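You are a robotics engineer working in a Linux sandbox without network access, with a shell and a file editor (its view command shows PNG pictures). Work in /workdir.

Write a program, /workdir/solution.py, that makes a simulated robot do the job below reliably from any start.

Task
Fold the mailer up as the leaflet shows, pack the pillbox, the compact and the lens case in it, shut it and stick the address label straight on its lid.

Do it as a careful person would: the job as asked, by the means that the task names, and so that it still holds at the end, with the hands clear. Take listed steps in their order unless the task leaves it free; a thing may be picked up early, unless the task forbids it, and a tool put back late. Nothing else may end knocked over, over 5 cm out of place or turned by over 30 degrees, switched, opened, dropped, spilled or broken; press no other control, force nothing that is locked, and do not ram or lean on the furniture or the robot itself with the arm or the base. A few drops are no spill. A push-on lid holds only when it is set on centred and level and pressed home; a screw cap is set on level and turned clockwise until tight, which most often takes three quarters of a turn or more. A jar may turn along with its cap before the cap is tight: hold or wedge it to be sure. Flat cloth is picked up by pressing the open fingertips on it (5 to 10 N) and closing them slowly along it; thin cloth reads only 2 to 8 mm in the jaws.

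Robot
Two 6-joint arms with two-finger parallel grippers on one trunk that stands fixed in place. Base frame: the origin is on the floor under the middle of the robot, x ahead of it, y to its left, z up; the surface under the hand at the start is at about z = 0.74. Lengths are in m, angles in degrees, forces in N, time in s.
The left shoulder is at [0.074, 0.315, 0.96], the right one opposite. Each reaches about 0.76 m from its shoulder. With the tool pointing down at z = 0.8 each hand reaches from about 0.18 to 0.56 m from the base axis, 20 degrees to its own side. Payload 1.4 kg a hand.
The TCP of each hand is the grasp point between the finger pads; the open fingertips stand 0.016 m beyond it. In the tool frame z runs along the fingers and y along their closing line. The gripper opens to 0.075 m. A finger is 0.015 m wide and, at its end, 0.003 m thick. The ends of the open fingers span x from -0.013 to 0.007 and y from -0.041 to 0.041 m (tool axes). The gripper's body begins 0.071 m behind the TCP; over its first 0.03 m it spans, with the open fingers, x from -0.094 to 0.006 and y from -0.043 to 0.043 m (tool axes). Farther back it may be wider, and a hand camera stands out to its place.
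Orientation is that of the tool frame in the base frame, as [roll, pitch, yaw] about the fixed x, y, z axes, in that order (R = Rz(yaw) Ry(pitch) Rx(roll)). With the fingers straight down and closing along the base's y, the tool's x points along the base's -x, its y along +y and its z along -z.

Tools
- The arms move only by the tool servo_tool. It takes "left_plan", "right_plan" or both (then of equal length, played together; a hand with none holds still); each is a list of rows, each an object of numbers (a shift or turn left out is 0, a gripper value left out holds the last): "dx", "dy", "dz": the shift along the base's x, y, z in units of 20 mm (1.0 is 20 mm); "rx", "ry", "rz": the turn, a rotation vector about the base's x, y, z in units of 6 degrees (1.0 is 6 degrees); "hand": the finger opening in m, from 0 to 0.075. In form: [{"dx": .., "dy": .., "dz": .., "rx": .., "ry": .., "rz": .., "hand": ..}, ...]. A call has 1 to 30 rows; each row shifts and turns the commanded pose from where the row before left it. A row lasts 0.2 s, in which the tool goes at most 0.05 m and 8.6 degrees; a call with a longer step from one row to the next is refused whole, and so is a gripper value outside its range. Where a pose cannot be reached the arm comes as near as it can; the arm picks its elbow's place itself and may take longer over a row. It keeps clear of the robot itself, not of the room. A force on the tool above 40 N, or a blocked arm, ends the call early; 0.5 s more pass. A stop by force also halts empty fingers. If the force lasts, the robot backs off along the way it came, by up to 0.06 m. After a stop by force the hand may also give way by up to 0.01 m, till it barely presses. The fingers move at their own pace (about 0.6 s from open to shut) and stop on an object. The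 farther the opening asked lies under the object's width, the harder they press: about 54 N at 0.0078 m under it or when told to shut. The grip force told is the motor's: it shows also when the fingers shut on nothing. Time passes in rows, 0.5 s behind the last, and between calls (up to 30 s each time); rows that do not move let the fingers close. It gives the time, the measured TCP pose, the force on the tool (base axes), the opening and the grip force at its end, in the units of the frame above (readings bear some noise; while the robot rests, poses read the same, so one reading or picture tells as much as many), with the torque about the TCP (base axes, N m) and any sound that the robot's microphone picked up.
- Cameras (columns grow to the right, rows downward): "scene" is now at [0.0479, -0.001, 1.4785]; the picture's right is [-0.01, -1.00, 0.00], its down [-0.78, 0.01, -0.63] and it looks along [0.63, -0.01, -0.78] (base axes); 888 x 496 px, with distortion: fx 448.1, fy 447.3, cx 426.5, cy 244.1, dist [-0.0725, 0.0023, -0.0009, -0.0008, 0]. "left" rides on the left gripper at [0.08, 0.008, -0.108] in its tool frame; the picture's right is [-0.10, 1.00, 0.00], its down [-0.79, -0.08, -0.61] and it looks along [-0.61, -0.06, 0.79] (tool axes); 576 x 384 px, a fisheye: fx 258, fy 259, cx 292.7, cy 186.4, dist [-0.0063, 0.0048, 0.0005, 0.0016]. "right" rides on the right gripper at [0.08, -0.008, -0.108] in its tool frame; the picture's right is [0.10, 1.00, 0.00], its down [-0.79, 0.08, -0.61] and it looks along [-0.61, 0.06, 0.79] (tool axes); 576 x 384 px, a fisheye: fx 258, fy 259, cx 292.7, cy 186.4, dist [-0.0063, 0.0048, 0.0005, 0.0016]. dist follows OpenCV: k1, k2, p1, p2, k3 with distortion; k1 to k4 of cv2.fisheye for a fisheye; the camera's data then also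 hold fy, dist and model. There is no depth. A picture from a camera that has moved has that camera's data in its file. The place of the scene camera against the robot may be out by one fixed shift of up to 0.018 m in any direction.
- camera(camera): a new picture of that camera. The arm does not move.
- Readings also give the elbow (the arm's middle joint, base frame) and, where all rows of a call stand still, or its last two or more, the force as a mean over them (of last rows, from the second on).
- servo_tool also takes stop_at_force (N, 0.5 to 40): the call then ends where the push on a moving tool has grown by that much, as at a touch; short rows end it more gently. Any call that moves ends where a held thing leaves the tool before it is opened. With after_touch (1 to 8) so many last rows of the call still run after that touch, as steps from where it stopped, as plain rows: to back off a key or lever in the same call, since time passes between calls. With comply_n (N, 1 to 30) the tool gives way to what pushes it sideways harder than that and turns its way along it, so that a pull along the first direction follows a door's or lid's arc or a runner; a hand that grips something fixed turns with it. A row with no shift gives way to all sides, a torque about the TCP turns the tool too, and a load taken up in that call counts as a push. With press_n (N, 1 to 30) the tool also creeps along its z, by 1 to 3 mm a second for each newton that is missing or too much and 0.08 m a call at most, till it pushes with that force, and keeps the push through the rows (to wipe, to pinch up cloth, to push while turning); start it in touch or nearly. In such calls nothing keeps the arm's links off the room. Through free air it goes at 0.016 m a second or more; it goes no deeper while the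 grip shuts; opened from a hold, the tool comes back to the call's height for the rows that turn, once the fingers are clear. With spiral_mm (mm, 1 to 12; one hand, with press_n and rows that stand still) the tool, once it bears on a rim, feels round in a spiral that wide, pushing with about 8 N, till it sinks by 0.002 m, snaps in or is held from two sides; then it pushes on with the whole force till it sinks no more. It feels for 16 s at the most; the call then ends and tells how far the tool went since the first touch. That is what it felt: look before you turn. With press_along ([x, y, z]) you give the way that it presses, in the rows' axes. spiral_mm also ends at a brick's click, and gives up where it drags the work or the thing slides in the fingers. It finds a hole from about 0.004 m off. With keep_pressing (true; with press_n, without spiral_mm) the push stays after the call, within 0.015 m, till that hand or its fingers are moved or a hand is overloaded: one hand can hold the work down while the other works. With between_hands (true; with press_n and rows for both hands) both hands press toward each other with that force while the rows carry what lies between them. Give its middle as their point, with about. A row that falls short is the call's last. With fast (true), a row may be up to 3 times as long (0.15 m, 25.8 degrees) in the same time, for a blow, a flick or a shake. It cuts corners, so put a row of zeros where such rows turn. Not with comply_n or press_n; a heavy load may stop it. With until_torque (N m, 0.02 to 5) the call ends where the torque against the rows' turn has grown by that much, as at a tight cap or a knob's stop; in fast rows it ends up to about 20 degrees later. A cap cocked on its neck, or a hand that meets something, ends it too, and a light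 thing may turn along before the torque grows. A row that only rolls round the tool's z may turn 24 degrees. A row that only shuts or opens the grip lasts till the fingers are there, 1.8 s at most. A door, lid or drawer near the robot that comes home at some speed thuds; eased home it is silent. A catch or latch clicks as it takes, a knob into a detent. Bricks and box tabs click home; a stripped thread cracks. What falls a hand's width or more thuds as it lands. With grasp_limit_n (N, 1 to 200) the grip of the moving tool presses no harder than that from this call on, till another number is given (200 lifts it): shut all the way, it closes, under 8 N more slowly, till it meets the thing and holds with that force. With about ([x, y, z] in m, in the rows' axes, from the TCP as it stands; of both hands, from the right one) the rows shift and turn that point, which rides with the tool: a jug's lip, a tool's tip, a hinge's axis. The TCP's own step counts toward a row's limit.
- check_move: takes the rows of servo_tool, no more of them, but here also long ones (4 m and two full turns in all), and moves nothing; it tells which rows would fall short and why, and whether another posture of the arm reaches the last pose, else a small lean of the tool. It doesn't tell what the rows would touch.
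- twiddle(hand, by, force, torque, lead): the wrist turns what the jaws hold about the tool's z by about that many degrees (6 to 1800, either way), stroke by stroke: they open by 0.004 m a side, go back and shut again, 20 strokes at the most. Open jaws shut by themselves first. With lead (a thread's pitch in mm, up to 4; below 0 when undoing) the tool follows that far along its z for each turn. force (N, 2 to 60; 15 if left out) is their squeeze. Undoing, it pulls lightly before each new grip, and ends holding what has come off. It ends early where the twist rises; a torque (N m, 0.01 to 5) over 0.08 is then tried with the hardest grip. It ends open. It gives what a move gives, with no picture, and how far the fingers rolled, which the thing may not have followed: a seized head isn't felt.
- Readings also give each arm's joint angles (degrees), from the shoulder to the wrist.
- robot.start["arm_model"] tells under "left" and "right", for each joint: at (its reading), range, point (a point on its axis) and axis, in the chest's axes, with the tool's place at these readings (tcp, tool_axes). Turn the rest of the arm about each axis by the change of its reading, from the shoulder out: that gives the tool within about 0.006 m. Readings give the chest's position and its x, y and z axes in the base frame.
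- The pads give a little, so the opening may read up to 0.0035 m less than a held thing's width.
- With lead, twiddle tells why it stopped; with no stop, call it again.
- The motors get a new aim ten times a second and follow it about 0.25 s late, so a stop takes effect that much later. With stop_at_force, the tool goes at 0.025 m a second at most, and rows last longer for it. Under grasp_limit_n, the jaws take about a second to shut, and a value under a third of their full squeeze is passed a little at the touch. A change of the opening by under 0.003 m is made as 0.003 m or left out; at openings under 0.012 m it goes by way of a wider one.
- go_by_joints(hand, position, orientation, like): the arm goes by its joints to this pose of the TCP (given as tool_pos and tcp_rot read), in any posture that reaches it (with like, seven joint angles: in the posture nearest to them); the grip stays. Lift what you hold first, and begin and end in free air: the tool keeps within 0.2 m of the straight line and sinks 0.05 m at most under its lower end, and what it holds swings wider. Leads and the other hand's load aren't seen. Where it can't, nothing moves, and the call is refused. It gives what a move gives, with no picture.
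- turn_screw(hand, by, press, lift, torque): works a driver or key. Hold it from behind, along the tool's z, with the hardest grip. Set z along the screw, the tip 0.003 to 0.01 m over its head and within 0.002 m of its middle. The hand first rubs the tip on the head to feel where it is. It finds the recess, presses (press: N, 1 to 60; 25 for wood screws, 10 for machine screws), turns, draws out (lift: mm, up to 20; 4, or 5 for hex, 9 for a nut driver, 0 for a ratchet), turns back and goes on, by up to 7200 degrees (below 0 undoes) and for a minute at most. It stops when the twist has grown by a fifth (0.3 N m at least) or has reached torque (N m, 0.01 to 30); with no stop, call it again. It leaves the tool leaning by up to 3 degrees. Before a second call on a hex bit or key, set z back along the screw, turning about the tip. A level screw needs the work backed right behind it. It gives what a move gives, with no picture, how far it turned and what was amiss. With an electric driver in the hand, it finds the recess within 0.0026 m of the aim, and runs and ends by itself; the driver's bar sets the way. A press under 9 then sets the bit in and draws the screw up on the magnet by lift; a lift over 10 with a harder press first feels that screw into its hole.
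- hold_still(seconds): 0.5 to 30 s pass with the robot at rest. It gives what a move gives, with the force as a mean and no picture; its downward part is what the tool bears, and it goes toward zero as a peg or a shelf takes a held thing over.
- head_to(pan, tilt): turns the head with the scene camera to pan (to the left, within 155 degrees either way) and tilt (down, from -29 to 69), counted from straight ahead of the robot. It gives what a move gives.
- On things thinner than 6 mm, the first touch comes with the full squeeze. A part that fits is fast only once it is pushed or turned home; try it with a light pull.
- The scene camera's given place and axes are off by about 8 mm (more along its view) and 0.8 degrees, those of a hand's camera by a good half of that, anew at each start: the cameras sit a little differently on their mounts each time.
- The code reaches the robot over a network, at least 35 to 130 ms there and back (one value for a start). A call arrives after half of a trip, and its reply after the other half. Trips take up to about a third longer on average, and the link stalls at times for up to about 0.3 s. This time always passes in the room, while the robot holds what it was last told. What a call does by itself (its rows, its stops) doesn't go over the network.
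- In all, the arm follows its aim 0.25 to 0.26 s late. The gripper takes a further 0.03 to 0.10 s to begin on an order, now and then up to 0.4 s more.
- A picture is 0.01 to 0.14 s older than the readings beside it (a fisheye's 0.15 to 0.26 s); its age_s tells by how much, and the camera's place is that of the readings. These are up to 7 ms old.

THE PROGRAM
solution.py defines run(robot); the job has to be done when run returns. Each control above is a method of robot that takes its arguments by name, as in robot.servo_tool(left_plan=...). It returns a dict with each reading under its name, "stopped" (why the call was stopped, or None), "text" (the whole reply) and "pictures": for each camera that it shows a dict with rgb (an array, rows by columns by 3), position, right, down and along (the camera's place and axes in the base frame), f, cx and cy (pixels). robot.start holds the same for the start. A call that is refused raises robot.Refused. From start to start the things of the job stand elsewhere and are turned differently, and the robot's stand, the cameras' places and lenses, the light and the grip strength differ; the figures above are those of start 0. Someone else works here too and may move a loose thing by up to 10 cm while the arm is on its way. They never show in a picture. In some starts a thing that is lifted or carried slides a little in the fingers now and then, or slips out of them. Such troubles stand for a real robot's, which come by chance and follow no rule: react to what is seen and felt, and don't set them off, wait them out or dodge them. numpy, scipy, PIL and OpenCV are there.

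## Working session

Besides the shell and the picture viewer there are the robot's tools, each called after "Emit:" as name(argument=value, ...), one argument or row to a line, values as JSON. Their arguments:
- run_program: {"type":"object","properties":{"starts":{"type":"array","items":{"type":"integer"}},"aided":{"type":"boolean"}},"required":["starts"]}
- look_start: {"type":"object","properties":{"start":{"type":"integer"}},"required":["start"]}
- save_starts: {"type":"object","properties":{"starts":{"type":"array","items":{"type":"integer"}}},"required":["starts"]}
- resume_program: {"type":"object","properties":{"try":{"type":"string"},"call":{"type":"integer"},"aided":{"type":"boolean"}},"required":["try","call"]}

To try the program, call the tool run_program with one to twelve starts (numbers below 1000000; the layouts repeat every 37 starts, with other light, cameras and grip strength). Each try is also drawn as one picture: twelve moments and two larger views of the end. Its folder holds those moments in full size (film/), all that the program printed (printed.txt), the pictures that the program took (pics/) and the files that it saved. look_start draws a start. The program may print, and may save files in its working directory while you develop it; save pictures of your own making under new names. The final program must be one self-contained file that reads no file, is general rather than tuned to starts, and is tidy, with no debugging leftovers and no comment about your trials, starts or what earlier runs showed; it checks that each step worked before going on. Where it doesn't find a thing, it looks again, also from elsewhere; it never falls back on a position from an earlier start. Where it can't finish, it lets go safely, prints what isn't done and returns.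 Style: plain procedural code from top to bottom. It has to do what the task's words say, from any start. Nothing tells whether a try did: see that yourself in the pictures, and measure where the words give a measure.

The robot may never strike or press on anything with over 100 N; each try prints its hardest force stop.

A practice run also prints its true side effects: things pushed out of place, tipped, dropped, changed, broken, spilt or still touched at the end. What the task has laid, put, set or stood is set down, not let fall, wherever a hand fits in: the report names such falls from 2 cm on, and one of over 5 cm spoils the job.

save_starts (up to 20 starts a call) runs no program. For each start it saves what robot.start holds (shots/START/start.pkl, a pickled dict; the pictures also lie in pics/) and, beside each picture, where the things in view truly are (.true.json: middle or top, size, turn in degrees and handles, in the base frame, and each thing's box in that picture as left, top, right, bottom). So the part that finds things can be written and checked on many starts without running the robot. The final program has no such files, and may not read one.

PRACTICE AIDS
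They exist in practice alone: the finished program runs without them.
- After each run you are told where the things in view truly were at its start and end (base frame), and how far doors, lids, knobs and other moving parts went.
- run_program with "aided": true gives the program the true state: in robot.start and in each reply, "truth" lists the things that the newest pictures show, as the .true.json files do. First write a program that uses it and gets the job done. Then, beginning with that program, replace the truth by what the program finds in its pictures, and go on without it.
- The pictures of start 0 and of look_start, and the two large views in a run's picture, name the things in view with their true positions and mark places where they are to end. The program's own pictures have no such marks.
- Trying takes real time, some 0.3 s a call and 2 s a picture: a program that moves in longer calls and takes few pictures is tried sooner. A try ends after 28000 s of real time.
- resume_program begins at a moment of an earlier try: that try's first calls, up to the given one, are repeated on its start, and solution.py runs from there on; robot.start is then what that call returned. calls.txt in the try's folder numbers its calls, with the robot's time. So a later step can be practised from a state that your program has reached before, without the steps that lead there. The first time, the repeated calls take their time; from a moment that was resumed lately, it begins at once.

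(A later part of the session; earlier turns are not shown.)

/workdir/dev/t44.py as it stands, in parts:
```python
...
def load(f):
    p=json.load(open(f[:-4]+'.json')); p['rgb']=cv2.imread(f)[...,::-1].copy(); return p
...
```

```bash
cd /workdir && cat src/erect.py
```

```text
OTHER = {'left': 'right', 'right': 'left'}
WALL = 0.063
# A flap that is pried off the table: its crease (x across it, toward the floor), which way round the hand stands
# to it, and the hand's pitch.
FRONT = planar(-0.0565, 0.04), -1, 38
INNER = planar(0, 0.158, -90), 1, 27
ON_FLAT_TUCK = pose((0.243, 0.055, 0.002), 110, 40)


def in_base(hand, key, B):
    """A key is a pose or (pose, opening, push) in the axes B, as the left hand would play it."""
    T, grip, push = (key + (None,) * 2)[:3] if isinstance(key, tuple) else (key, None, None)
    if push is not None:
        s = SIDE[hand]
        push = ((wrench(push) * (1, s, 1, s, 1, s)).reshape(2, 3) @ B[:3, :3].T).ravel()
    return None if T is None else B @ mirror(hand, T), grip, push


def play(hand, keys, speed=0.06, rest=1, **options):
    """Lead the hand through keys in the mailer's axes."""
    move(speed, rest, options, **{hand: [in_base(hand, key, S['box']) for key in keys]})


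def strain(hand, keys, speed=0.06, gain=0.7):
    """Play keys under load, a call each, making up for what the hand falls short by."""
    for key in keys:
        play(hand, [key], speed)
        make_up(hand, gain)


def approach(hand, keys):
    play(hand, keys, 0.15)
    settle(hand)


def local(hand):
    return mirror(hand, inv(S['box']) @ where(hand))


def panel(name, **angles):
    """Frame of a panel, of the left one where there are two, at these angles."""
    def full(part):
        return part if part in PANELS else 'left ' + part.replace('_', ' ')
    return panel_frames({full(part): a for part, a in angles.items()})[full(name)]


def hold(hand, T, force=18, high=0.08):
    """Press the shut fingertips on the card."""
    approach(hand, [(up(T, high), 0.0), up(T, 0.016)])
    play(hand, [T, (None, None, (0, 0, -force))], 0.03)


def lift_off(hand, high=0.09):
    unload(hand)
    move(**{hand: [up(wanted(hand), 0.01), up(wanted(hand), high)]})


def jaws(flap, x, z, roll=0, y=0):
    """The hand across a flap's crease, with the point y of its closing line at x and z."""
    crease, way, pitch = flap
    return crease @ pose((x, 0, z), -90 * way, pitch, way * roll, (0.005, -way * y, 0))


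def pry(hand, flap, strokes):
    """One fingertip holds the card down at the crease, while the other presses on the flap's edge and rolls it up."""
    crease, way, _ = flap
    inward, x = crease[:3, 0], 0.0075
    for _ in range(strokes):
        play(hand, [jaws(flap, x, 0.01, 2, WIDE / 2)], 0.12)
        settle(hand, tries=3)
        play(hand, [jaws(flap, x, 0.002, 2, WIDE / 2)], 0.02)
        play(hand, [(None, None, 1.5 * inward + (0, 0, -10)), (None, None, 3 * inward + (0, 0, -22))], rest=2)
        stay(hand, 1, 0.042, grasp_limit_n=13)
        gap = width(hand)
        x = apply(inv(crease) @ local(hand), (0.005, -way * gap / 2, 0))[0]
        note('squeezed', gap, '%.1f' % (x * 1000))  #dev
        play(hand, [(jaws(flap, x, 0.002, roll, gap / 2), None, inward + (0, 0, -22))
                    for roll in (-5, -15, -28, -36, -43)], rest=6)
        play(hand, [(jaws(flap, x, 0.002, -43, WIDE / 2), WIDE, (0, 0, -10))], 0.12, grasp_limit_n=200)
        x = 0.004
        play(hand, [(jaws(flap, x, 0.008, -38, WIDE / 2), None, NO_PUSH), jaws(flap, x, 0.011, -20, WIDE / 2)], 0.12)
    play(hand, [jaws(flap, x, 0.1, -5, WIDE / 2)], 0.15)


def pry_up(hand, flap, name, enough):
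    """Pry at a flat flap until it stays up by enough degrees to be gripped."""
    for _ in range(5):
        if S['angles'].get(name, 0) >= enough:
            return
        play(hand, [(jaws(flap, 0.0075, 0.1, 2, WIDE / 2), WIDE), jaws(flap, 0.0075, 0.04, 2, WIDE / 2)], 0.15)
        if flap is FRONT and has_moved():
            lift_off(hand)
            raise Failed('the mailer was moved')
        pry(hand, flap, 2 if S['angles'].get(name, 0) < 12 else 1)
        park(hand)
        look({name: 28}, free={name: (-3, 60)})
    if S['angles'][name] < enough - 6:
        raise Failed('a flap would not come up')


def take(hand, flap, angle, slack=0.0, push=NO_PUSH):
    """Shut the jaws on a slanting flap, raising it upright as they shut. Where it holds them apart, lean back with it."""
    deep = min(0.026, WALL * math.sin(math.radians(angle)) - 0.002)
    keys = []
    for a in np.radians(np.linspace(min(angle, 80), 90, 7)):
        gap = min(deep / math.tan(a) + CARD / math.sin(a) + slack, WIDE - 0.004) * (a < 1.57)
        keys.append((jaws(flap, -WALL * math.cos(a) - 0.0015, WALL * math.sin(a) - deep, 0, -gap / 2), gap, push))
    T, gap, _ = keys[0]
    T, gap = moved(T, *flap[0][:3, 0] * -0.003), min(gap + 0.012, WIDE)
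    approach(hand, [(up(T, 0.08), gap), up(T, 0.004)])
    play(hand, keys, 0.05, 3)
    note('shut to', width(hand), S['reply'][hand + '_grip_force'])  #dev
    if width(hand) > 0.0026:
        play(hand, [(jaws(flap, (deep - WALL) * 0.28 - 0.0015, (WALL - deep) * 0.96, 16), None, np.divide(push, 2))], rest=3)
    clamp(hand, 'a flap')


def room(points):
    """How far the points are from the board, and from the feeder."""
    return outside(points, S['board'], 0.13, 0.25), outside(points, S['label'] @ planar(0.025, 0), 0.145, 0.12)


def work_place():
    """The y at which the mailer and the hands have most room between the board and the feeder."""
    def merit(y):
        fingers = room(np.array([(0.42 + x, y + side, 0) for x in (-0.02, 0.02) for side in (-0.235, 0.235)]))[0]
        hands = room(np.array([(0.42 + x, y + side, 0) for x in np.arange(-0.1, 0.11, 0.02) for side in (-0.26, 0.26)]))[1]
        return min(*room(RIM + (0.42, y, 0)), fingers, hands, 0.03) - 0.2 * abs(y)
    return max(np.arange(-0.07, 0.071, 0.005), key=merit)


def turning_place(hand, grasp, y):
    """The place near y at which both hands reach to turn the floor over."""
    def merit(place):
        B = up(planar(*place), FLOOR)
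        reach = min(reach_margin(hand, [B @ mirror(hand, lift_key(grasp, a, 97 - a)[0]) for a in (120, 143)]),
                    reach_margin(OTHER[hand], [B @ mirror(OTHER[hand], up(ON_FLAT_TUCK, 0.03))]))
        return min(*room(apply(B, RIM)), 0.02) + min(reach - 0.1, 0) - 0.05 * math.hypot(place[0] - 0.365, place[1] - y)
    return max(itertools.product((0.365, 0.35, 0.335), np.arange(-0.07, 0.071, 0.01)), key=merit)


def on_blank(hand, B):
    """The fingertips on the hand's side of the flat blank, with the hand leaning toward its arm."""
    p = apply(B, (0.03, 0.17 * SIDE[hand], 0.002))
    x, y = (0.17, 0.3 * SIDE[hand]) - p[:2]
    return pose(p, math.degrees(math.atan2(y, x)), np.clip(125 * (math.hypot(x, y) - 0.21), 5, 40))


def drag_path(x, y):
    """The first stretch of a way that takes the blank to a place, square to the robot, clear of other things
    and within reach."""
    start, end = np.array([*S['box'][:2, 3], yaw_of(S['box'])]), np.array([x, y, 0])
    farthest = max(apply(S['box'], RIM)[:, 0].max(), 0.71)

    def path(shares):
        via = start + (end - start) * shares
        return [up(planar(*p), FLOOR) for p in [*np.linspace(start, via, 6)[1:], *np.linspace(via, end, 6)[1:]]]

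    def merit(shares):
        points = np.concatenate([apply(B, RIM[::3]) for B in path(shares)])
        reach = min(reach_margin(hand, [on_blank(hand, B) for B in path(shares)]) for hand in SIDE)
        return min(*room(points), farthest + 0.015 - points[:, 0].max(), 0.015, reach - 0.05) - 0.002 * np.ptp(shares)
    way, sides = path(max(itertools.product((0.5, 0, 1), repeat=3), key=merit)), ((0, 0.17, 0), (0, -0.17, 0))
    return way[:1] + [B for B in way[1:] if np.abs(apply(B, sides) - apply(S['box'], sides)).max() < 0.11]


def lies_at(x, y, within, square=5):
    return math.hypot(*S['box'][:2, 3] - (x, y)) < within and abs(yaw_of(S['box'])) < square


def drag(path, force=6):
    """Drag the blank through poses with the fingertips of both hands. They lead against the table's friction:
    by a push, but by a distance where they go away from the shoulder, since a push would lift them there."""
    poses = {hand: [on_blank(hand, B) for B in [S['box']] + path] for hand in SIDE}
    move(0.15, **{hand: [(up(P[0], 0.1), 0.0), up(P[0], 0.016)] for hand, P in poses.items()})
    settle(*SIDE, tries=2)
    keys = {hand: [P[0], (None, None, (0, 0, -force))] for hand, P in poses.items()}
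    move(0.03, **keys)
    tell('pressed', 'left', 'scene')  #dev
    for hand, P in poses.items():
        keys[hand] = []
        for A, B in zip(P, P[1:]):
            step, out = (B - A)[:3, 3], unit(np.r_[B[:2, 3] - (0.074, 0.315 * SIDE[hand]), 0])
            way = step / max(np.linalg.norm(step), 0.002)
            away = out * max(way @ out, 0)
            keys[hand].append((moved(B, *0.03 * away), None, force * (0.45 * (way - away) - (0, 0, 1))))
    move(0.06, **keys)
    tell('dragged', 'right', 'scene')  #dev
    move(0.08, **{hand: [(P[-1], None, (0, 0, -force / 2)), (up(P[-1], 0.01), None, NO_PUSH), up(P[-1], 0.1)]
                  for hand, P in poses.items()})
    park(*SIDE)
    S['box'] = path[-1]
    look(wide=True)


def lay_square():
    """Bring the blank roughly square before the robot."""
    S['place'] = 0.42, work_place()
    note('work place', '%.3f' % S['place'][1])  #dev
    goal = 0.41, S['place'][1]
    for _ in range(6):
        if lies_at(*goal, 0.022, 9):
            return
        drag(drag_path(*goal))
    if not lies_at(*goal, 0.05, 20):
        raise Failed('the blank does not lie square')


def front_hand():
    """The hand that best reaches the front wall where the blank lies."""
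    def merit(hand):
        return reach_margin(hand, [S['box'] @ mirror(hand, jaws(FRONT, 0.005, z, roll, WIDE / 2))
                                   for z, roll in ((0.1, 2), (0, 2), (0, -43))])
    note('front hand', ['%.2f' % merit(hand) for hand in SIDE])  #dev
    return max(SIDE, key=merit)


def grasp_on_front(hand):
    """The hand's pose on the front wall, as it would be on the flat blank."""
    T = local(hand)
    angle = math.degrees(math.atan2(T[0, 1], T[2, 1]))
    look({'front': angle})
    x, y, _ = (inv(panel('front', front=angle)) @ local(hand))[:3, 3]
    note('grasp %.1f %.1f at %.1f' % (x * 1000, y * 1000, angle), width(hand))  #dev
    if width(hand) < 0.0008 or not -0.112 < x < -0.07 or abs(y) > 0.075:
        raise Failed('the front wall has slipped from the fingers')
    return pose((x, y, 0), 90, FRONT[2], -90)


def lift_key(grasp, floor, front, lift=0, twist=0, along=0):
    """The front wall in the hand, at an angle to the floor, which is itself tilted up about the back crease."""
    tilt = planar(0.0565, 0) @ frame(ry(math.radians(floor))) @ planar(-0.0565, 0)
    T = tilt @ panel('front', front=front) @ grasp
    force = tilt[:3, :3] @ (along, 0, lift)
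    return T, None, np.r_[force, np.cross(apply(tilt, (-0.0565, 0.02, 0)) - apply(T, (0, 0, -TIP)), force) + (0, twist, 0)]


def slide(hand, grasp, x, y):
    """Slide the mailer along the table by its front wall. Gives the grasp as it is then."""
    unload(hand)
    play(hand, [lift_key(grasp, 0, 78)], rest=0)
    S['box'] = up(planar(x, y), FLOOR)
    play(hand, [lift_key(grasp, 0, 78)], 0.08)
    settle(hand, tries=2)
    return grasp_on_front(hand)


def fold_back():
    """Crease the back wall: one hand holds the lid down, the other turns the floor up and over by the front wall."""
    hand = front_hand()
    other, y = OTHER[hand], S['place'][1]
    pry_up(hand, FRONT, 'front', 30)
    take(hand, FRONT, S['angles']['front'], push=(0, 0, -2.5, 0, 0.2, 0))
    grasp = grasp_on_front(hand)
    note('turning place', np.multiply(turning_place(hand, grasp, y), 1000))  #dev
    grasp = slide(hand, grasp, *turning_place(hand, grasp, y))

    def keys(*rows):
        return [lift_key(grasp, *row) for row in rows]

    if S['angles'].get('back', 0) < 25:
        hold(other, pose((0.092, 0.05, 0.002), 80, 42))
        play(hand, keys((5, 72, 1), (20, 58, 2, -0.1), (40, 42, 2.7, -0.15), (60, 28, 3, -0.17), (74, 20, 3.2, -0.17)), 0.07, 4)
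        play(hand, keys((55, 35, 1.5, -0.1), (36, 50, 0, 0, 2)), 0.08)
        lift_off(other, 0.02)
    else:
        play(hand, keys((20, 62), (S['angles']['back'], 50, 0, 0, 2)), 0.08)
        play(other, [(pose((0.2, 0.25, 0.06), 110, 40), 0.0)], 0.15)
    hold(other, ON_FLAT_TUCK, 15, 0.02)
    strain(hand, keys((55, 40, 2, -0.08, 4), (76, 22, 3.2, -0.15, 5), (100, -6, 4, -0.2, 5), (120, -26, 4.2, -0.22, 4),
                      *[(143, -46, 4.5, -0.22, 4)] * 3))
    wait(4)
    unload(hand)
    play(hand, keys((120, -26, 2, -0.15, 3), (100, -6, 1, -0.1, 2), (80, 18, 0, -0.05, 1)), 0.08)
    lift_off(other, 0.02)
    play(other, [pose((0.2, 0.25, 0.04), 110, 40), pose((0.0, 0.32, 0.15), 140, 10)], 0.15)
    park(other)
    play(hand, keys((50, 45), (25, 62), (0, 78)), 0.08)
    look({'back': 65, 'front': 78}, free={'back': (20, 95)})
    grasp = slide(hand, grasp_on_front(hand), *S['place'])
    strain(hand, keys((0, 100, -2.5, 0.22), (0, 122, -2.5, 0.22)))
    unload(hand)
    play(hand, keys((0, 100), (0, 80)) + [(None, 0.04)], rest=3)
    lift_off(hand)
    park(hand)
    look({'front': 68}, free={'back': (20, 95), 'front': (35, 100)})
    if S['angles']['back'] < 48:
        raise Failed('the back wall does not stay up')


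def put_back():
    """Where the mailer has strayed from the work place, slide it back by its front wall."""
    if lies_at(*S['place'], 0.018):
        return
    note('put back', (S['box'][:2, 3] - S['place']) * 1000, yaw_of(S['box']))  #dev
    hand = 'left' if S['box'][1, 3] > 0 else 'right'
    T = lift_key(pose((-0.1, 0.04, 0), 90, FRONT[2], -90), 0, min(S['angles']['front'], 88))[0]
    approach(hand, [(moved(T, -0.02, 0, 0.09), 0.03), up(T, 0.035)])
    play(hand, [T])
    clamp(hand, 'the front wall')
    S['box'] = up(planar(*S['place']), FLOOR)
    play(hand, [T], 0.08)
    settle(hand, tries=2)
    stay(hand, 3, 0.03)
    play(hand, [up(T, 0.035), moved(T, -0.02, 0, 0.09)], 0.12)
    park(hand)
    look()


def fold_front(hand='right'):
    """Press the front wall over onto the floor, so that it springs back to upright."""
    def key(angle, force):
        a = math.radians(min(180 - angle, max(22, 165 - angle)))
        return (pose(apply(panel('front', front=angle), (-0.0985, 0.04, -0.002)), 90, 36, 0, (0.005, -0.015, 0)), 0.03,
                (force * math.sin(a), 0, -force * math.cos(a)))

    hold(OTHER[hand], pose((0.028, 0.055, 0.002), 90, 32), 20)
    edge = -0.0565 - WALL * max(math.cos(math.radians(S['angles']['front'])), 0.05)
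    T = pose((edge - 0.009, 0.04, 0.04), 90, 36, 0, (0.005, -0.015, 0))
    approach(hand, [(up(T, 0.07), 0.03), T])
    play(hand, [key(90, 1), key(110, 3), key(130, 5), key(142, 8)], 0.05)
    for row in ((150, 13), (158, 17), (164, 19)):
        play(hand, [key(*row)], 0.03, 6)
    wait(3)
    play(hand, [key(angle, 0) for angle in (150, 120, 95, 80)], 0.12)
    lift_off(hand, 0.06)
    lift_off(OTHER[hand])
    park('left', 'right')
    ears = [hand + ' front ear' for hand in SIDE]
    look({'front': 93, **dict.fromkeys(ears, -42)},
         free={'front': (72, 115), 'back': (40, 95), **dict.fromkeys(ears, (-65, 15))})
    if S['angles']['front'] < 82:
        raise Failed('the front wall does not stay up')


def ear_keys(which, wall):
    """The way to an ear, the push that bends it far in, and the way back."""
    def at(ear, along, heading, pitch, roll, force=0.0, out=0.034):
        F = panel(which + '_ear', **{which: wall, which + '_ear': ear})
        p = apply(F, ((0.0565 + along) * (1 if which == 'back' else -1), 0.085 + out, -0.006))
        return pose(p, -heading, pitch, roll, (0.002, 0, 0)), 0.0, F[:3, 2] * force

    if which == 'front':
        to = [(pose((-0.118, 0.116, 0.1), -125, 0, 16), 0.0), pose((-0.118, 0.116, 0.014), -115, 0, 16)]
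        push = ((0, 0.014, 115, 0, 26, 0.5), (45, 0.013, 140, 0, 25, 1), (90, 0.014, 170, 8, 26, 1.4),
                (120, 0.015, 185, 6, 24, 1.6), (140, 0.014, 185, 2, 20, 1.7), (162, 0.013, 185, 0, 15, 1.8))
        back = ((135, 0.016, 185, 4, 20), (110, 0.018, 180, 8, 20), (72, 0.03, 175, 12, 20))
    else:
        to = [(pose((0.1, 0.18, 0.11), 180, 15, 45), 0.0), pose((0.105, 0.145, 0.06), 180, 7, 45),
              pose((0.09, 0.128, 0.012), 180, 2, 45)]
        push = ((0, 0.016, 180, 0, 45, 0.5, 0.041), (25, 0.014, 180, 5, 42, 1, 0.04), (55, 0.012, 180, 18, 35, 1.1, 0.038),
                (90, 0.012, 180, 30, 22, 1.2), (120, 0.012, 180, 38, 20, 1.3), (140, 0.012, 180, 40, 20, 1.5),
                (162, 0.012, 180, 42, 15, 1.7))
        back = ((135, 0.012, 180, 40, 20), (110, 0.012, 180, 38, 20), (72, 0.025, 180, 30, 25))
    return to, [at(*row) for row in push], [at(*row) for row in back]


def fold_ears(hand):
    """Bend both ears of one side in, while the other hand holds the floor down."""
    ears = {which: '%s %s ear' % (hand, which) for which in ('back', 'front')}
    put_back()
    hold(OTHER[hand], pose((0.005, 0.035, 0.002), 180, 15, 15), 18, 0.11)
    for which, name in ears.items():
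        if S['angles'].get(name, 0) < 70:
            DEV['show'] = [name, which, hand + ' outer']  #dev
            to, push, back = ear_keys(which, min(90, S['angles'][which]))
            approach(hand, to)
            for key in push:
                strain(hand, [key], gain=0.6)
                tell('ear', hand, 'scene')  #dev
            stay(hand, 8)
            unload(hand)
            play(hand, back + [up(back[-1][0], 0.1)], 0.12)
    DEV['show'] = None  #dev
    lift_off(OTHER[hand], 0.11)
    park('left', 'right')
    look(dict.fromkeys(ears.values(), 88),
         free={**dict.fromkeys(ears.values(), (-50, 120)), 'back': (40, 95), 'front': (72, 110)})
    if min(S['angles'][name] for name in ears.values()) < 70:
        raise Failed('an ear does not stay in')


def span(P, Q, heading, pitch):
    """The pose and the opening that put the fingertips at P (the tool's -y) and Q."""
    y, x = unit(Q - P), pose((0, 0, 0), heading)[:3, 0]
    x = unit(x - y * (x @ y))
    R = np.c_[x, y, np.cross(x, y)] @ ry(-math.radians(pitch))
    return frame(R, (P + Q) / 2 - R @ (0.005, 0, 0)), np.linalg.norm(Q - P)


def on_ear(wall, grip=0.0, force=0, ear=90):
    return pose(apply(panel('back_ear', back=wall, back_ear=ear), (0.0825, 0.119, 0)), 180, wall - 55), grip, (0, 0, -force)


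def on_side(z, grip=None, force=0, twist=0, inward=0, x=0.041):
    """The jaws astride the double side wall; the gripper's body bears on the strip along its top, and a twist
    about that strip takes the inner wall's foot outward."""
    T, F = pose((x, 0.0845, z), 180, 49), np.array((0, -inward, -force))
    strip = frame(None, (0, 0.0845, WALL))
    T = strip @ frame(rx(0.06 * twist)) @ inv(strip) @ T
    return T, grip, np.r_[F, np.cross(T[:3, :3] @ (0.006, 0, -0.071), F) + (twist, 0, 0)]


def raise_side(hand):
    """Take the inner wall and crease the outer one by it."""
    def key(outer, slant, force):
        F = panel('inner', outer=outer, inner=slant - outer) @ inv(panel('inner', inner=90))
        return F @ jaws(INNER, 0, WALL - 0.026), None, panel('outer', outer=outer)[:3, 2] * force

    if S['angles'].get(hand + ' outer', 0) > 25:
        return
    take(hand, INNER, S['angles'][hand + ' inner'], 0.012)
    play(hand, [key(15, 92, 2.5), key(35, 94, 2.5), key(60, 96, 2), key(87, 98, 2), key(70, 97, 0.5), key(52, 95, 0)], rest=2)
    stay(hand, 3, 0.04)
    lift_off(hand, 0.045)


def roll_side(hand):
    """With a fingertip on each wall, roll the inner one over the ears."""
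    def start(outer, top, inner, roll, grip, force, out):
        F = panel('inner', outer=outer, top=top, inner=inner)
        return pose(apply(F, (0.036, 0.158 + out, -0.003)), 180, 47, roll, (0.005, -grip / 2, 0)), grip, F[:3, 2] * force

    def vee(outer, top, inner, on_inner, on_outer, force=2.5):
        F, G = panel('inner', outer=outer, top=top, inner=inner), panel('outer', outer=outer)
        T, grip = span(apply(F, (0.036, 0.158 + on_inner, -0.0015)), apply(G, (0.036, 0.088 + on_outer, -0.0015)), 180, 47)
        return T, grip, F[:3, 2] * 2.5 + G[:3, 2] * force

    T = pose((0.036, 0.165, 0.085), 180, 47, 38, (0.005, -0.03, 0))
    approach(hand, [(moved(T, -0.02, 0, 0.04), 0.06), T])
    tell('before', hand, 'scene')  #dev
    play(hand, [start(66, 2, 50, 42, 0.06, 2, 0.035), start(74, 5, 68, 46, 0.056, 2.7, 0.033),
                vee(88, 9, 78, 0.033, 0.043, 1.5), vee(91, 10, 100, 0.035, 0.038), vee(90, 10, 120, 0.036, 0.036),
                vee(90, 10, 140, 0.036, 0.036), on_side(0.028, 0.017, 2, x=0.033), on_side(0.021, 0.014, 4, x=0.031)], 0.05, 2)
    tell('astride', hand)  #dev
    if abs(local(hand)[1, 3] - 0.0845) > 0.015:
        raise Failed('the %s side wall would not roll over' % hand)
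    play(hand, [on_side(0.013, None, 13, x=0.033)], 0.015, 5)
    tell('creased', hand)  #dev


def narrow(hand, asked):
    """Bring the jaws just as close as the double wall is thick, without gripping it. Gives the opening last asked."""
    for _ in range(5):
        stay(hand, 3, 0.015)
        stay(hand, 4, asked)
        note('narrow', '%.4f' % asked, width(hand), S['reply'][hand + '_grip_force'])  #dev
        if S['reply'][hand + '_grip_force'] > 8 and width(hand) < 0.0104:
            asked += 0.0003
        elif width(hand) > 0.0103:
            asked = max(asked - 0.0003, 0.0092)
        else:
            break
    return asked


def seat_side(hand, clicks):
    """Press on the strip until the tabs have clicked into the floor, then press them right home."""
    def press(force, twist, rest):
        play(hand, [on_side(0.013, None, 5, twist), on_side(0.011, None, force, twist, force / 5)], 0.01, rest)
        tell('press %d' % force, hand)  #dev

    asked = 0.0099
    for _ in range(6):
        if S['heard'] > clicks:
            break
        play(hand, [on_side(0.014, None, 3), (on_side(0.022)[0], 0.015, NO_PUSH)], 0.02, 2)
        asked = narrow(hand, asked)
        play(hand, [on_side(0.015, None, 3)], 0.02)
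        for force, twist in ((14, 0.1), (20, 0.3), (24, 0.1)):
            if S['heard'] == clicks and S['reply'][hand + '_grip_force'] < 15:
                press(force, twist, 6)
    play(hand, [on_side(0.013, None, 4)], 0.01, 2)
    stay(hand, 3, 0.022)
    press(23, 0, 8)
    press(26, 0, 8)
    play(hand, [on_side(0.013, None, 4), on_side(0.023, None, 0)], 0.02, 2)
    stay(hand, 3, 0.045)
    play(hand, [moved(on_side(0.024)[0], -0.02, 0, 0.08)], 0.08)
    tell('left', hand)  #dev


def fold_side(hand):
    clicks = S['heard']
    raise_side(hand)
    roll_side(hand)
    seat_side(hand, clicks)


def lock_side(hand, fold):
    """Fold a side wall in, unless it is locked already, and see that it stands by itself."""
    outer, top, inner, *ears = [hand + part for part in (' outer', ' top', ' inner', ' front ear', ' back ear')]
    if S['angles'].get(outer, 0) < 80:
        fold(hand)
        park('left', 'right')
    upright = dict.fromkeys([outer, top, inner, *ears, 'back', 'front'], 90)
    look(upright, {outer: 50, top: 38, inner: 72}, {outer: 30, top: 2, inner: 66},
         free={outer: (0, 93), 'back': (55, 93), 'lid': (-15, 10)})
    if S['angles'][outer] < 78:
        raise Failed('the %s side wall has not locked' % hand)
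    S['angles'].update(upright, lid=0)


def fold_first_side(hand):
    """The other hand holds the back wall upright by its own ear, and the mailer down with it."""
    other = OTHER[hand]
    put_back()
    key = on_ear(S['angles']['back'] + 2, 0.03, 0, S['angles'][other + ' back ear'])
    approach(other, [(moved(key[0], -0.03, 0, 0.07), 0.03), key])
    clamp(other, 'an ear')
    play(other, [on_ear(75, force=2), on_ear(87, force=6), on_ear(90.5, force=12)], 0.05, 3)
    look({'back': 90, other + ' back ear': 90})
    fold_side(hand)
    play(other, [on_ear(90)], 0.03, 3)
    stay(other, 3, 0.025)
    play(other, [moved(on_ear(90)[0], -0.03, 0, 0.08)], 0.12)


def fold_second_side(hand):
    """The other hand holds the mailer by the side wall that is locked."""
    other, T = OTHER[hand], pose((0.03, 0.0845, 0.028), 180, 42)
    put_back()
    approach(other, [(moved(T, -0.02, 0, 0.09), 0.035), up(T, 0.02)])
    play(other, [T])
    stay(other, 3, 0.0, grasp_limit_n=25)
    if not 0.007 < width(other) < 0.013:
        raise Failed('the side wall was missed')
    play(other, [(None, None, (0, 0, -10))])
    look()
    fold_side(hand)
    relax(other, 0.03)
    lift_off(other)
```

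```bash
cd /workdir && cat src/motion.py src/main.py
```

```text
# The joints are springs behind dry friction: how stiff they are, and how far they trail their aim
# when they go down and when they go up.
STIFF = np.array([80.0, 80.0, 80.0, 10.0, 10.0, 10.0])
TRAIL = np.radians([[-0.38, -2.1, -1.1, -1.35, -0.95, -0.72], [0.38, 1.5, 0.75, 1.1, 0.9, 0.72]])
PLAY = np.radians([0.25, 0.05, 0.0, 0.1, 0.2, 0.08])
MOST_BIAS = np.radians([1.2, 1.5, 1.2, 5, 5, 3])
TIP = 0.016
WIDE = 0.075
NO_PUSH = np.zeros(6)

S = {}


class Failed(Exception):
    """A step could not be done."""


def begin(robot):
    S.clear()
    S.update(robot=robot, reply=robot.start, heard=0, astray=set())
    if robot.start['t'] > 1: return  #dev
    for hand in SIDE:
        T = read_pose(robot.start, hand)
        mount = inv(T) @ cam_pose(robot.start['pictures'][hand])
        S[hand] = dict(aim=T, want=ik(hand, T)[0], way=np.zeros(6), push=NO_PUSH, trail=TRAIL.copy(),
                       grip=min(robot.start[hand + '_gripper_width'], WIDE), offset=np.zeros(6), play=PLAY.copy(),
                       bias=np.zeros(6), mount=mount, eye=mount)


def jacobian(hand, q):
    L = links(hand, q)
    axes = [T[:3, a] for T, a in zip(L, (2, 1, 1, 1, 0, 2))]
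    return np.array([np.r_[np.cross(a, L[-1][:3, 3] - T[:3, 3]), a] for a, T in zip(axes, L)]).T


def motor_angles(hand):
    return ik(hand, read_pose(S['reply'], hand))[0]


def joints(hand):
    """The true joint angles, as far as they are known."""
    H = S[hand]
    return motor_angles(hand) + H['offset'] - H['play'] * H['way']


def to_tip(T):
    return T @ frame(None, (0, 0, TIP))


def tip_ik(hand, T):
    return ik(hand, T @ frame(None, (0, 0, -TIP)))


def where(hand):
    """Pose of the point between the fingertips."""
    return to_tip(fk(hand, joints(hand)))


def angles_for(hand, T):
    """Joint angles for a fingertip pose; where that is only just within reach or not quite, the hand leans a little."""
    def leant(turn):
        return frame(rotmat(turn) @ T[:3, :3], T[:3, 3])

    for _ in range(30):
        q, margin = tip_ik(hand, T)
        if margin > 0.04:
            return q
        T = leant(0.008 * unit([tip_ik(hand, leant(axis))[1] - margin + 1e-9 for axis in 0.002 * np.eye(3)]))
    if margin < -0.02:
        note('REACH', hand, np.degrees(q), T[:3, 3] * 1000)  #dev
        raise Failed('a place is out of the %s hand\'s reach' % hand)
    return q


def wanted(hand):
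    return to_tip(fk(hand, S[hand]['want']))


def wrench(push):
    """A force, or a force and a torque, as six numbers."""
    return np.r_[push, 0, 0, 0][:6]


def send(rows, again=True, **options):
    """rows: hand -> list of (joint angles, opening, push). The aim leads by the friction and the push."""
    aims = {}
    for hand, path in rows.items():
        H = S[hand]
        aims[hand] = [(H['aim'], H['grip'])]
        for q, grip, push in path:
            H['way'] = np.clip(H['way'] + (q - H['want']) / np.radians(0.06), -1, 1)
            lead = H['trail'].mean(0) + H['way'] * (np.diff(H['trail'], axis=0)[0] / 2 + H['play'])
            lead = lead + jacobian(hand, q).T @ push / STIFF + H['bias'] - H['offset']
            H['aim'] = fk(hand, np.clip(q + lead, Q_LOW + 0.005, Q_HIGH - 0.005))
            H['want'], H['grip'], H['push'] = q, grip, push
            aims[hand].append((H['aim'], grip))
    done, now = 0, {hand: a.pop(0)[0] for hand, a in aims.items()}
    while done < len(path):
        plans, owner = {hand + '_plan': [] for hand in rows}, []
        for k in range(done, len(path)):
            steps = {hand: row_between(now[hand], a[k][0]) for hand, a in aims.items()}
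            size = np.array([list(row.values()) for row in steps.values()])
            parts = int(max(np.linalg.norm(size[:, :3], axis=1).max() / 2.4,
                            np.linalg.norm(size[:, 3:], axis=1).max() / 1.38)) + 1
            if owner and len(owner) + parts > 30:
                break
            owner += [k] * parts
            for hand, row in steps.items():
                opening = float(np.clip(aims[hand][k][1], 0, WIDE))
                plans[hand + '_plan'] += [dict({n: v / parts for n, v in row.items()}, hand=opening)] * parts
                now[hand] = aims[hand][k][0]
        reply = S['reply'] = S['robot'].servo_tool(**plans, **options)
        said(reply)  #dev
        S['heard'] += 'click' in reply['text']
        if 'out of reach' in reply['text']:
            S['astray'] |= set(rows)
            shortfalls = re.findall(r'short by ([\d.]+) m', reply['text'])
            if 'would meet' in reply['text'] or any(float(m) > 0.002 for m in shortfalls):
                for hand in rows:
                    S[hand]['aim'] = read_pose(reply, hand)
                raise Failed('an arm could not get where it had to')
            # A hand that falls short only in its turn goes on from the turn that it has.
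            for hand in rows:
                if hand + ' hand out of reach' in reply['text']:
                    now[hand] = frame(read_pose(reply, hand)[:3, :3], now[hand][:3, 3])
        done = owner[-1] + 1
        if reply['stopped']:
            # A stop sets the aims of both hands back to where they are.
            for hand in SIDE:
                S[hand]['aim'] = now[hand] = read_pose(reply, hand)
            row = re.search(r'row (\d+)', reply['stopped'])
            go_on = 'held thing' in reply['stopped'] and row
            if not go_on:
                for hand in rows:
                    S[hand].update(way=np.zeros(6), push=NO_PUSH, bias=np.zeros(6))
                    S[hand]['want'] = joints(hand)
            for hand in SIDE:
                if hand not in rows and again:
                    send({hand: [(S[hand]['want'], S[hand]['grip'], S[hand]['push'])] * 2}, again=False)
            if not go_on:
                return False
            done = owner[int(row.group(1)) - 1]
    for hand in rows:
        S[hand]['aim'] = now[hand]
    return True


def move(speed=0.12, rest=1, options=None, **paths):
    """Lead the fingertips through their paths together. A path is a pose or a list of poses, each alone or
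    as (pose, opening, push), where None keeps what was; paths of several poses keep step with each other."""
    count = max(len(p) if isinstance(p, list) else 1 for p in paths.values())
    keys = {}
    for hand, path in paths.items():
        H = S[hand]
        keys[hand] = [(wanted(hand), H['grip'], H['push'])]
        for key in path if isinstance(path, list) else [path]:
            key = (key + (None,) * 2)[:3] if isinstance(key, tuple) else (key, None, None)
            keys[hand].append(tuple(old if new is None else new for old, new in zip(keys[hand][-1], key)))
        keys[hand] += [keys[hand][-1]] * (count + 1 - len(keys[hand]))
    rows = {hand: [] for hand in paths}
    for k in range(count):
        n = 1
        for key in keys.values():
            A, B = key[k][0], key[k + 1][0]
            way = max(np.linalg.norm(B[:3, 3] - A[:3, 3]), 0.2 * np.linalg.norm(rotvec(B[:3, :3] @ A[:3, :3].T)))
            n = max(n, math.ceil(way / (0.2 * speed) - 0.01))
        for hand, key in keys.items():
            (A, g0, f0), (B, g1, f1) = key[k], key[k + 1]
            for i in range(1, n + 1):
                s = i / n
                rows[hand].append((angles_for(hand, blend(A, B, s)), g0 + (g1 - g0) * s, wrench(f0) * (1 - s) + wrench(f1) * s))
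    for path in rows.values():
        path += [path[-1]] * rest
    return send(rows, **(options or {}))


def settle(*hands, within=0.001, tries=4):
    """In free air: learn the friction from what is missing, and close the gap."""
    for _ in range(tries):
        rows = {}
        for hand in hands:
            H = S[hand]
            gap = H['want'] - joints(hand)
            miss = jacobian(hand, H['want']) @ gap
            if np.linalg.norm(miss[:3]) < within and np.linalg.norm(miss[3:]) < 10 * within:
                continue
            for j in np.nonzero(np.abs(gap) > np.radians(0.05))[0]:
                if abs(H['way'][j]) > 0.9:
                    k = int(H['way'][j] > 0)
                    H['trail'][k, j] = np.clip(H['trail'][k, j] + 0.75 * gap[j], TRAIL[k, j] - 0.017, TRAIL[k, j] + 0.017)
                if gap[j] * H['way'][j] > 0 or abs(gap[j]) > np.radians(0.15):
                    H['way'][j] = np.sign(gap[j])
            rows[hand] = [(H['want'], H['grip'], H['push'])] * 2
        if not rows:
            return
        send(rows)


def make_up(hand, gain=0.7):
    """Under load: add what the joints fell short by to their lead. Gives how far the fingertips are off."""
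    H = S[hand]
    gap = H['want'] - joints(hand)
    H['bias'] = np.clip(H['bias'] + gain * gap, -MOST_BIAS, MOST_BIAS)
    return np.linalg.norm(where(hand)[:3, 3] - wanted(hand)[:3, 3])


def unload(hand):
    S[hand].update(bias=np.zeros(6), push=NO_PUSH)


def stay(hand, rows=3, grip=None, **options):
    """Keep the hand where it is for some rows, with another opening if one is given."""
    H = S[hand]
    send({hand: [(H['want'], H['grip'] if grip is None else grip, H['push'])] * rows}, **options)


def relax(hand, grip):
    """Take all load off the hand where it has got to, then open it."""
    unload(hand)
    S[hand].update(way=np.zeros(6))
    S[hand].update(want=joints(hand))
    stay(hand)
    stay(hand, 3, grip, grasp_limit_n=200)


def wait(seconds):
    S['reply'] = S['robot'].hold_still(seconds=seconds)


def width(hand):
    return S['reply'][hand + '_gripper_width']


def squeeze(hand):
    """Shut the jaws hard, and wait until they press."""
    for _ in range(5):
        if S['reply'][hand + '_grip_force'] < 25 or S[hand]['grip'] > 0:
            stay(hand, 3, 0.0, grasp_limit_n=200)


def clamp(hand, what):
    """Shut the jaws, and see that they hold a layer of card."""
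    squeeze(hand)
    note('clamped', what, width(hand), S['reply'][hand + '_grip_force'])  #dev
    if not 0.0008 < width(hand) < 0.006:
        raise Failed(what + ' was missed')


def reach_margin(hand, poses):
    return min(tip_ik(hand, T)[1] for T in poses)


def passable(hand, poses):
    """Whether the arm can go through the poses without meeting the robot."""
    H = S[hand]
    aims = [H['aim']] + [fk(hand, tip_ik(hand, T)[0] + H['trail'].mean(0) - H['offset']) for T in poses]
    text = S['robot'].check_move(**{hand + '_plan': [row_between(A, B) for A, B in zip(aims, aims[1:])]})['text']
    note('CHECK', text[:400].replace('\n', ' / '))  #dev
    return 'short by' not in text


def aim_at(hand, T):
    """In free air: go to a pose by the joints, whatever the arm was told before."""
    H, q = S[hand], tip_ik(hand, T)[0]
    aim = fk(hand, q + H['trail'].mean(0) - H['offset'])
    S['reply'] = S['robot'].go_by_joints(hand=hand, position=aim[:3, 3].tolist(),
                                         orientation=Rot.from_matrix(aim[:3, :3]).as_euler('xyz', degrees=True).tolist())
    H.update(aim=aim, want=q, way=np.zeros(6))
    S['astray'].discard(hand)


def park(*hands):
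    """Bring the hands out of the scene camera's view of the table."""
    for hand in hands:
        unload(hand)
    move(0.2, **{hand: pose((0.3, 0.4 * SIDE[hand], 1.03), 180, 25) for hand in hands})
    for hand in S['astray'] & set(hands):
        aim_at(hand, wanted(hand))


def picture(camera):
    pic = S['robot'].camera(camera=camera)['pictures'][camera]
    keep(camera, pic)  #dev
    return pic


def eye_of(hand):
    return fk(hand, joints(hand)) @ S[hand]['eye']


def back_off(hand):
    """Open the hand and take it up and away; where the robot's body or the other arm is in the way, first aside."""
    for aside in ((0, 0, 0), (0.03, 0, 0.015), (0, 0.03 * SIDE[hand], 0.015)):
        relax(hand, min(width(hand) + 0.02, WIDE))
        T = moved(wanted(hand), *aside)
        rise = np.clip(0.95 - T[2, 3], 0.04, 0.11)
        ways = [up(T, rise), moved(T, -0.03, 0, rise), T @ frame(None, (0, 0, -rise))]
        with contextlib.suppress(Failed):
            move(0.18, 0, **{hand: T})
            move(0.08, **{hand: max(ways, key=lambda way: min(reach_margin(hand, [blend(T, way, 0.5), way]), 0.02))})
            aim_at(hand, wanted(hand))
            return park(hand)
    raise Failed('the %s hand is stuck' % hand)


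def retreat():
    """Let go safely of whatever is held, and bring both hands back, the higher one first."""
    hands = sorted(SIDE, key=lambda hand: -where(hand)[2, 3])
    moves = [set_aside] * (S.get('load') is not None) + [partial(back_off, hand) for hand in hands]
    for _ in range(2):
        for act in moves[:]:
            with contextlib.suppress(Failed, S['robot'].Refused):
                act()
                moves.remove(act)


def attempt(step, free=None, tries=5):
    """Do a step. Where it fails, stand back, look at how the mailer and its free flaps are now, and try again."""
    for left in range(tries, 0, -1):
        try:
            return step()
        except (Failed, S['robot'].Refused) as trouble:
            note('TROUBLE', trouble)  #dev
            peek('trouble')  #dev
            retreat()
            if left == 1:
                raise
            if free is not None:
                look(free=free)


def job():
    """The steps in their order: what each is, how it is done, and which flaps it may leave anywhere within a range."""
    walls = {'front': (-3, 115), 'back': (-3, 95)}
    steps = [('finding the blank', get_bearings, None), ('finding the board and the feeder', find_stands, {}),
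             ('laying the blank square', lay_square, {}), ('raising the back wall', fold_back, walls),
             ('raising the front wall', fold_front, walls)]
    for hand in ('right', 'left'):
        name = hand + ' inner'
        steps.append(('lifting the %s side' % hand, partial(pry_up, hand, INNER, name, 32), {name: (-3, 75)}))
    for hand in ('left', 'right'):
        ears = {'%s %s ear' % (hand, wall): (-60, 120) for wall in walls}
        steps.append(('folding the %s ears in' % hand, partial(fold_ears, hand), {**walls, **ears}))
    for hand, step in (('right', fold_first_side), ('left', fold_second_side)):
        side = {hand + ' outer': (-3, 93), hand + ' inner': (0, 100)}
        steps.append(('locking the %s side wall' % hand, partial(lock_side, hand, step), {**side, **walls}))
    steps += [('packing the ' + name, partial(pack, name), {}) for name in PACKING]
    lid = {'lid': (-15, 93), 'tuck': (-20, 100)}
    steps += [('folding the %s wing in' % hand, partial(fold_wing, hand), lid) for hand in SIDE]
    return steps + [('shutting the lid', shut, lid), ('sticking the label on', stick_label, {})]


def run(robot):
    begin(robot)
    steps = job()
    steps = resume(robot, steps)  #dev
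    for k, (name, step, free) in enumerate(steps):
        checkpoint(name)  #dev
        try:
            attempt(step, free)
        except (Failed, robot.Refused) as trouble:
            print('Stopped at %s: %s.' % (name, trouble))
            print('Not done: %s.' % ', '.join(name for name, _, _ in steps[k:]))
            finish()  #dev
            return
    finish()  #dev
    print('The mailer is packed, shut and labelled.')
```

```bash
cd /workdir && python3 - <<'E'
from PIL import Image, ImageDraw
import json
d='runs/110_start1123/pics/'
ns=['228','234','247','253','258','285','286','291','297','318','319','332']
W=Image.new('RGB',(3*560,4*360))
for i,n in enumerate(ns):
    im=Image.open(d+n+'_scene.png').crop((170,100,730,460))
    j=json.load(open(d+n+'_scene.json'))
    ImageDraw.Draw(im).text((4,4),n+' '+str(j.get('t','')),fill=(255,255,0))
    W.paste(im,((i%3)*560,(i//3)*360))
W.save('/tmp/b.png')
E
ls runs/110_start1123/film; cat runs/110_start1123/pics/285_scene.json; head -3 runs/110_start1123/calls.txt; grep -n camera runs/110_start1123/calls.txt | sed -n 15,60p | tr '\n' ';'
```

```text
00_0s.png
01_49s.png
02_92s.png
03_135s.png
04_189s.png
05_273s.png
06_318s.png
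07_378s.png
08_428s.png
09_476s.png
10_516s.png
11_598s.png
{"position": [0.041, -0.0001, 1.4708], "right": [-0.0007, -1.0, 0.0], "down": [-0.8287, 0.0006, -0.5597], "along": [0.5597, -0.0004, -0.8287], "f": 392.1, "cx": 426.5, "cy": 244.1, "fy": 391.4, "dist": [-0.0725, 0.0023, -0.0009, -0.0008, 0], "model": "radial", "age_s": 0.052}1 2.9 s servo_tool
2 4.1 s head_to
3 4.2 s camera
43:43 68.9 s camera;47:47 76.1 s camera;48:48 85.2 s camera;49:49 85.8 s camera;58:58 103.6 s camera;60:60 111.1 s camera;82:82 153.7 s camera;94:94 173.1 s camera;99:99 178.6 s camera;112:112 196.6 s camera;120:120 212.7 s camera;125:125 217.7 s camera;154:154 273.0 s camera;155:155 274.1 s camera;160:160 279.5 s camera;173:173 297.0 s camera;181:181 312.2 s camera;186:186 318.0 s camera;199:199 336.2 s camera;205:205 348.1 s camera;218:218 365.4 s camera;224:224 378.2 s camera;229:229 383.6 s camera;254:254 428.1 s camera;255:255 429.3 s camera;260:260 434.6 s camera;266:266 450.3 s camera;286:286 491.0 s camera;287:287 493.8 s camera;300:300 513.3 s camera;301:301 515.5 s camera;315:315 537.4 s camera;329:329 557.6 s camera;343:343 577.6 s camera;
```

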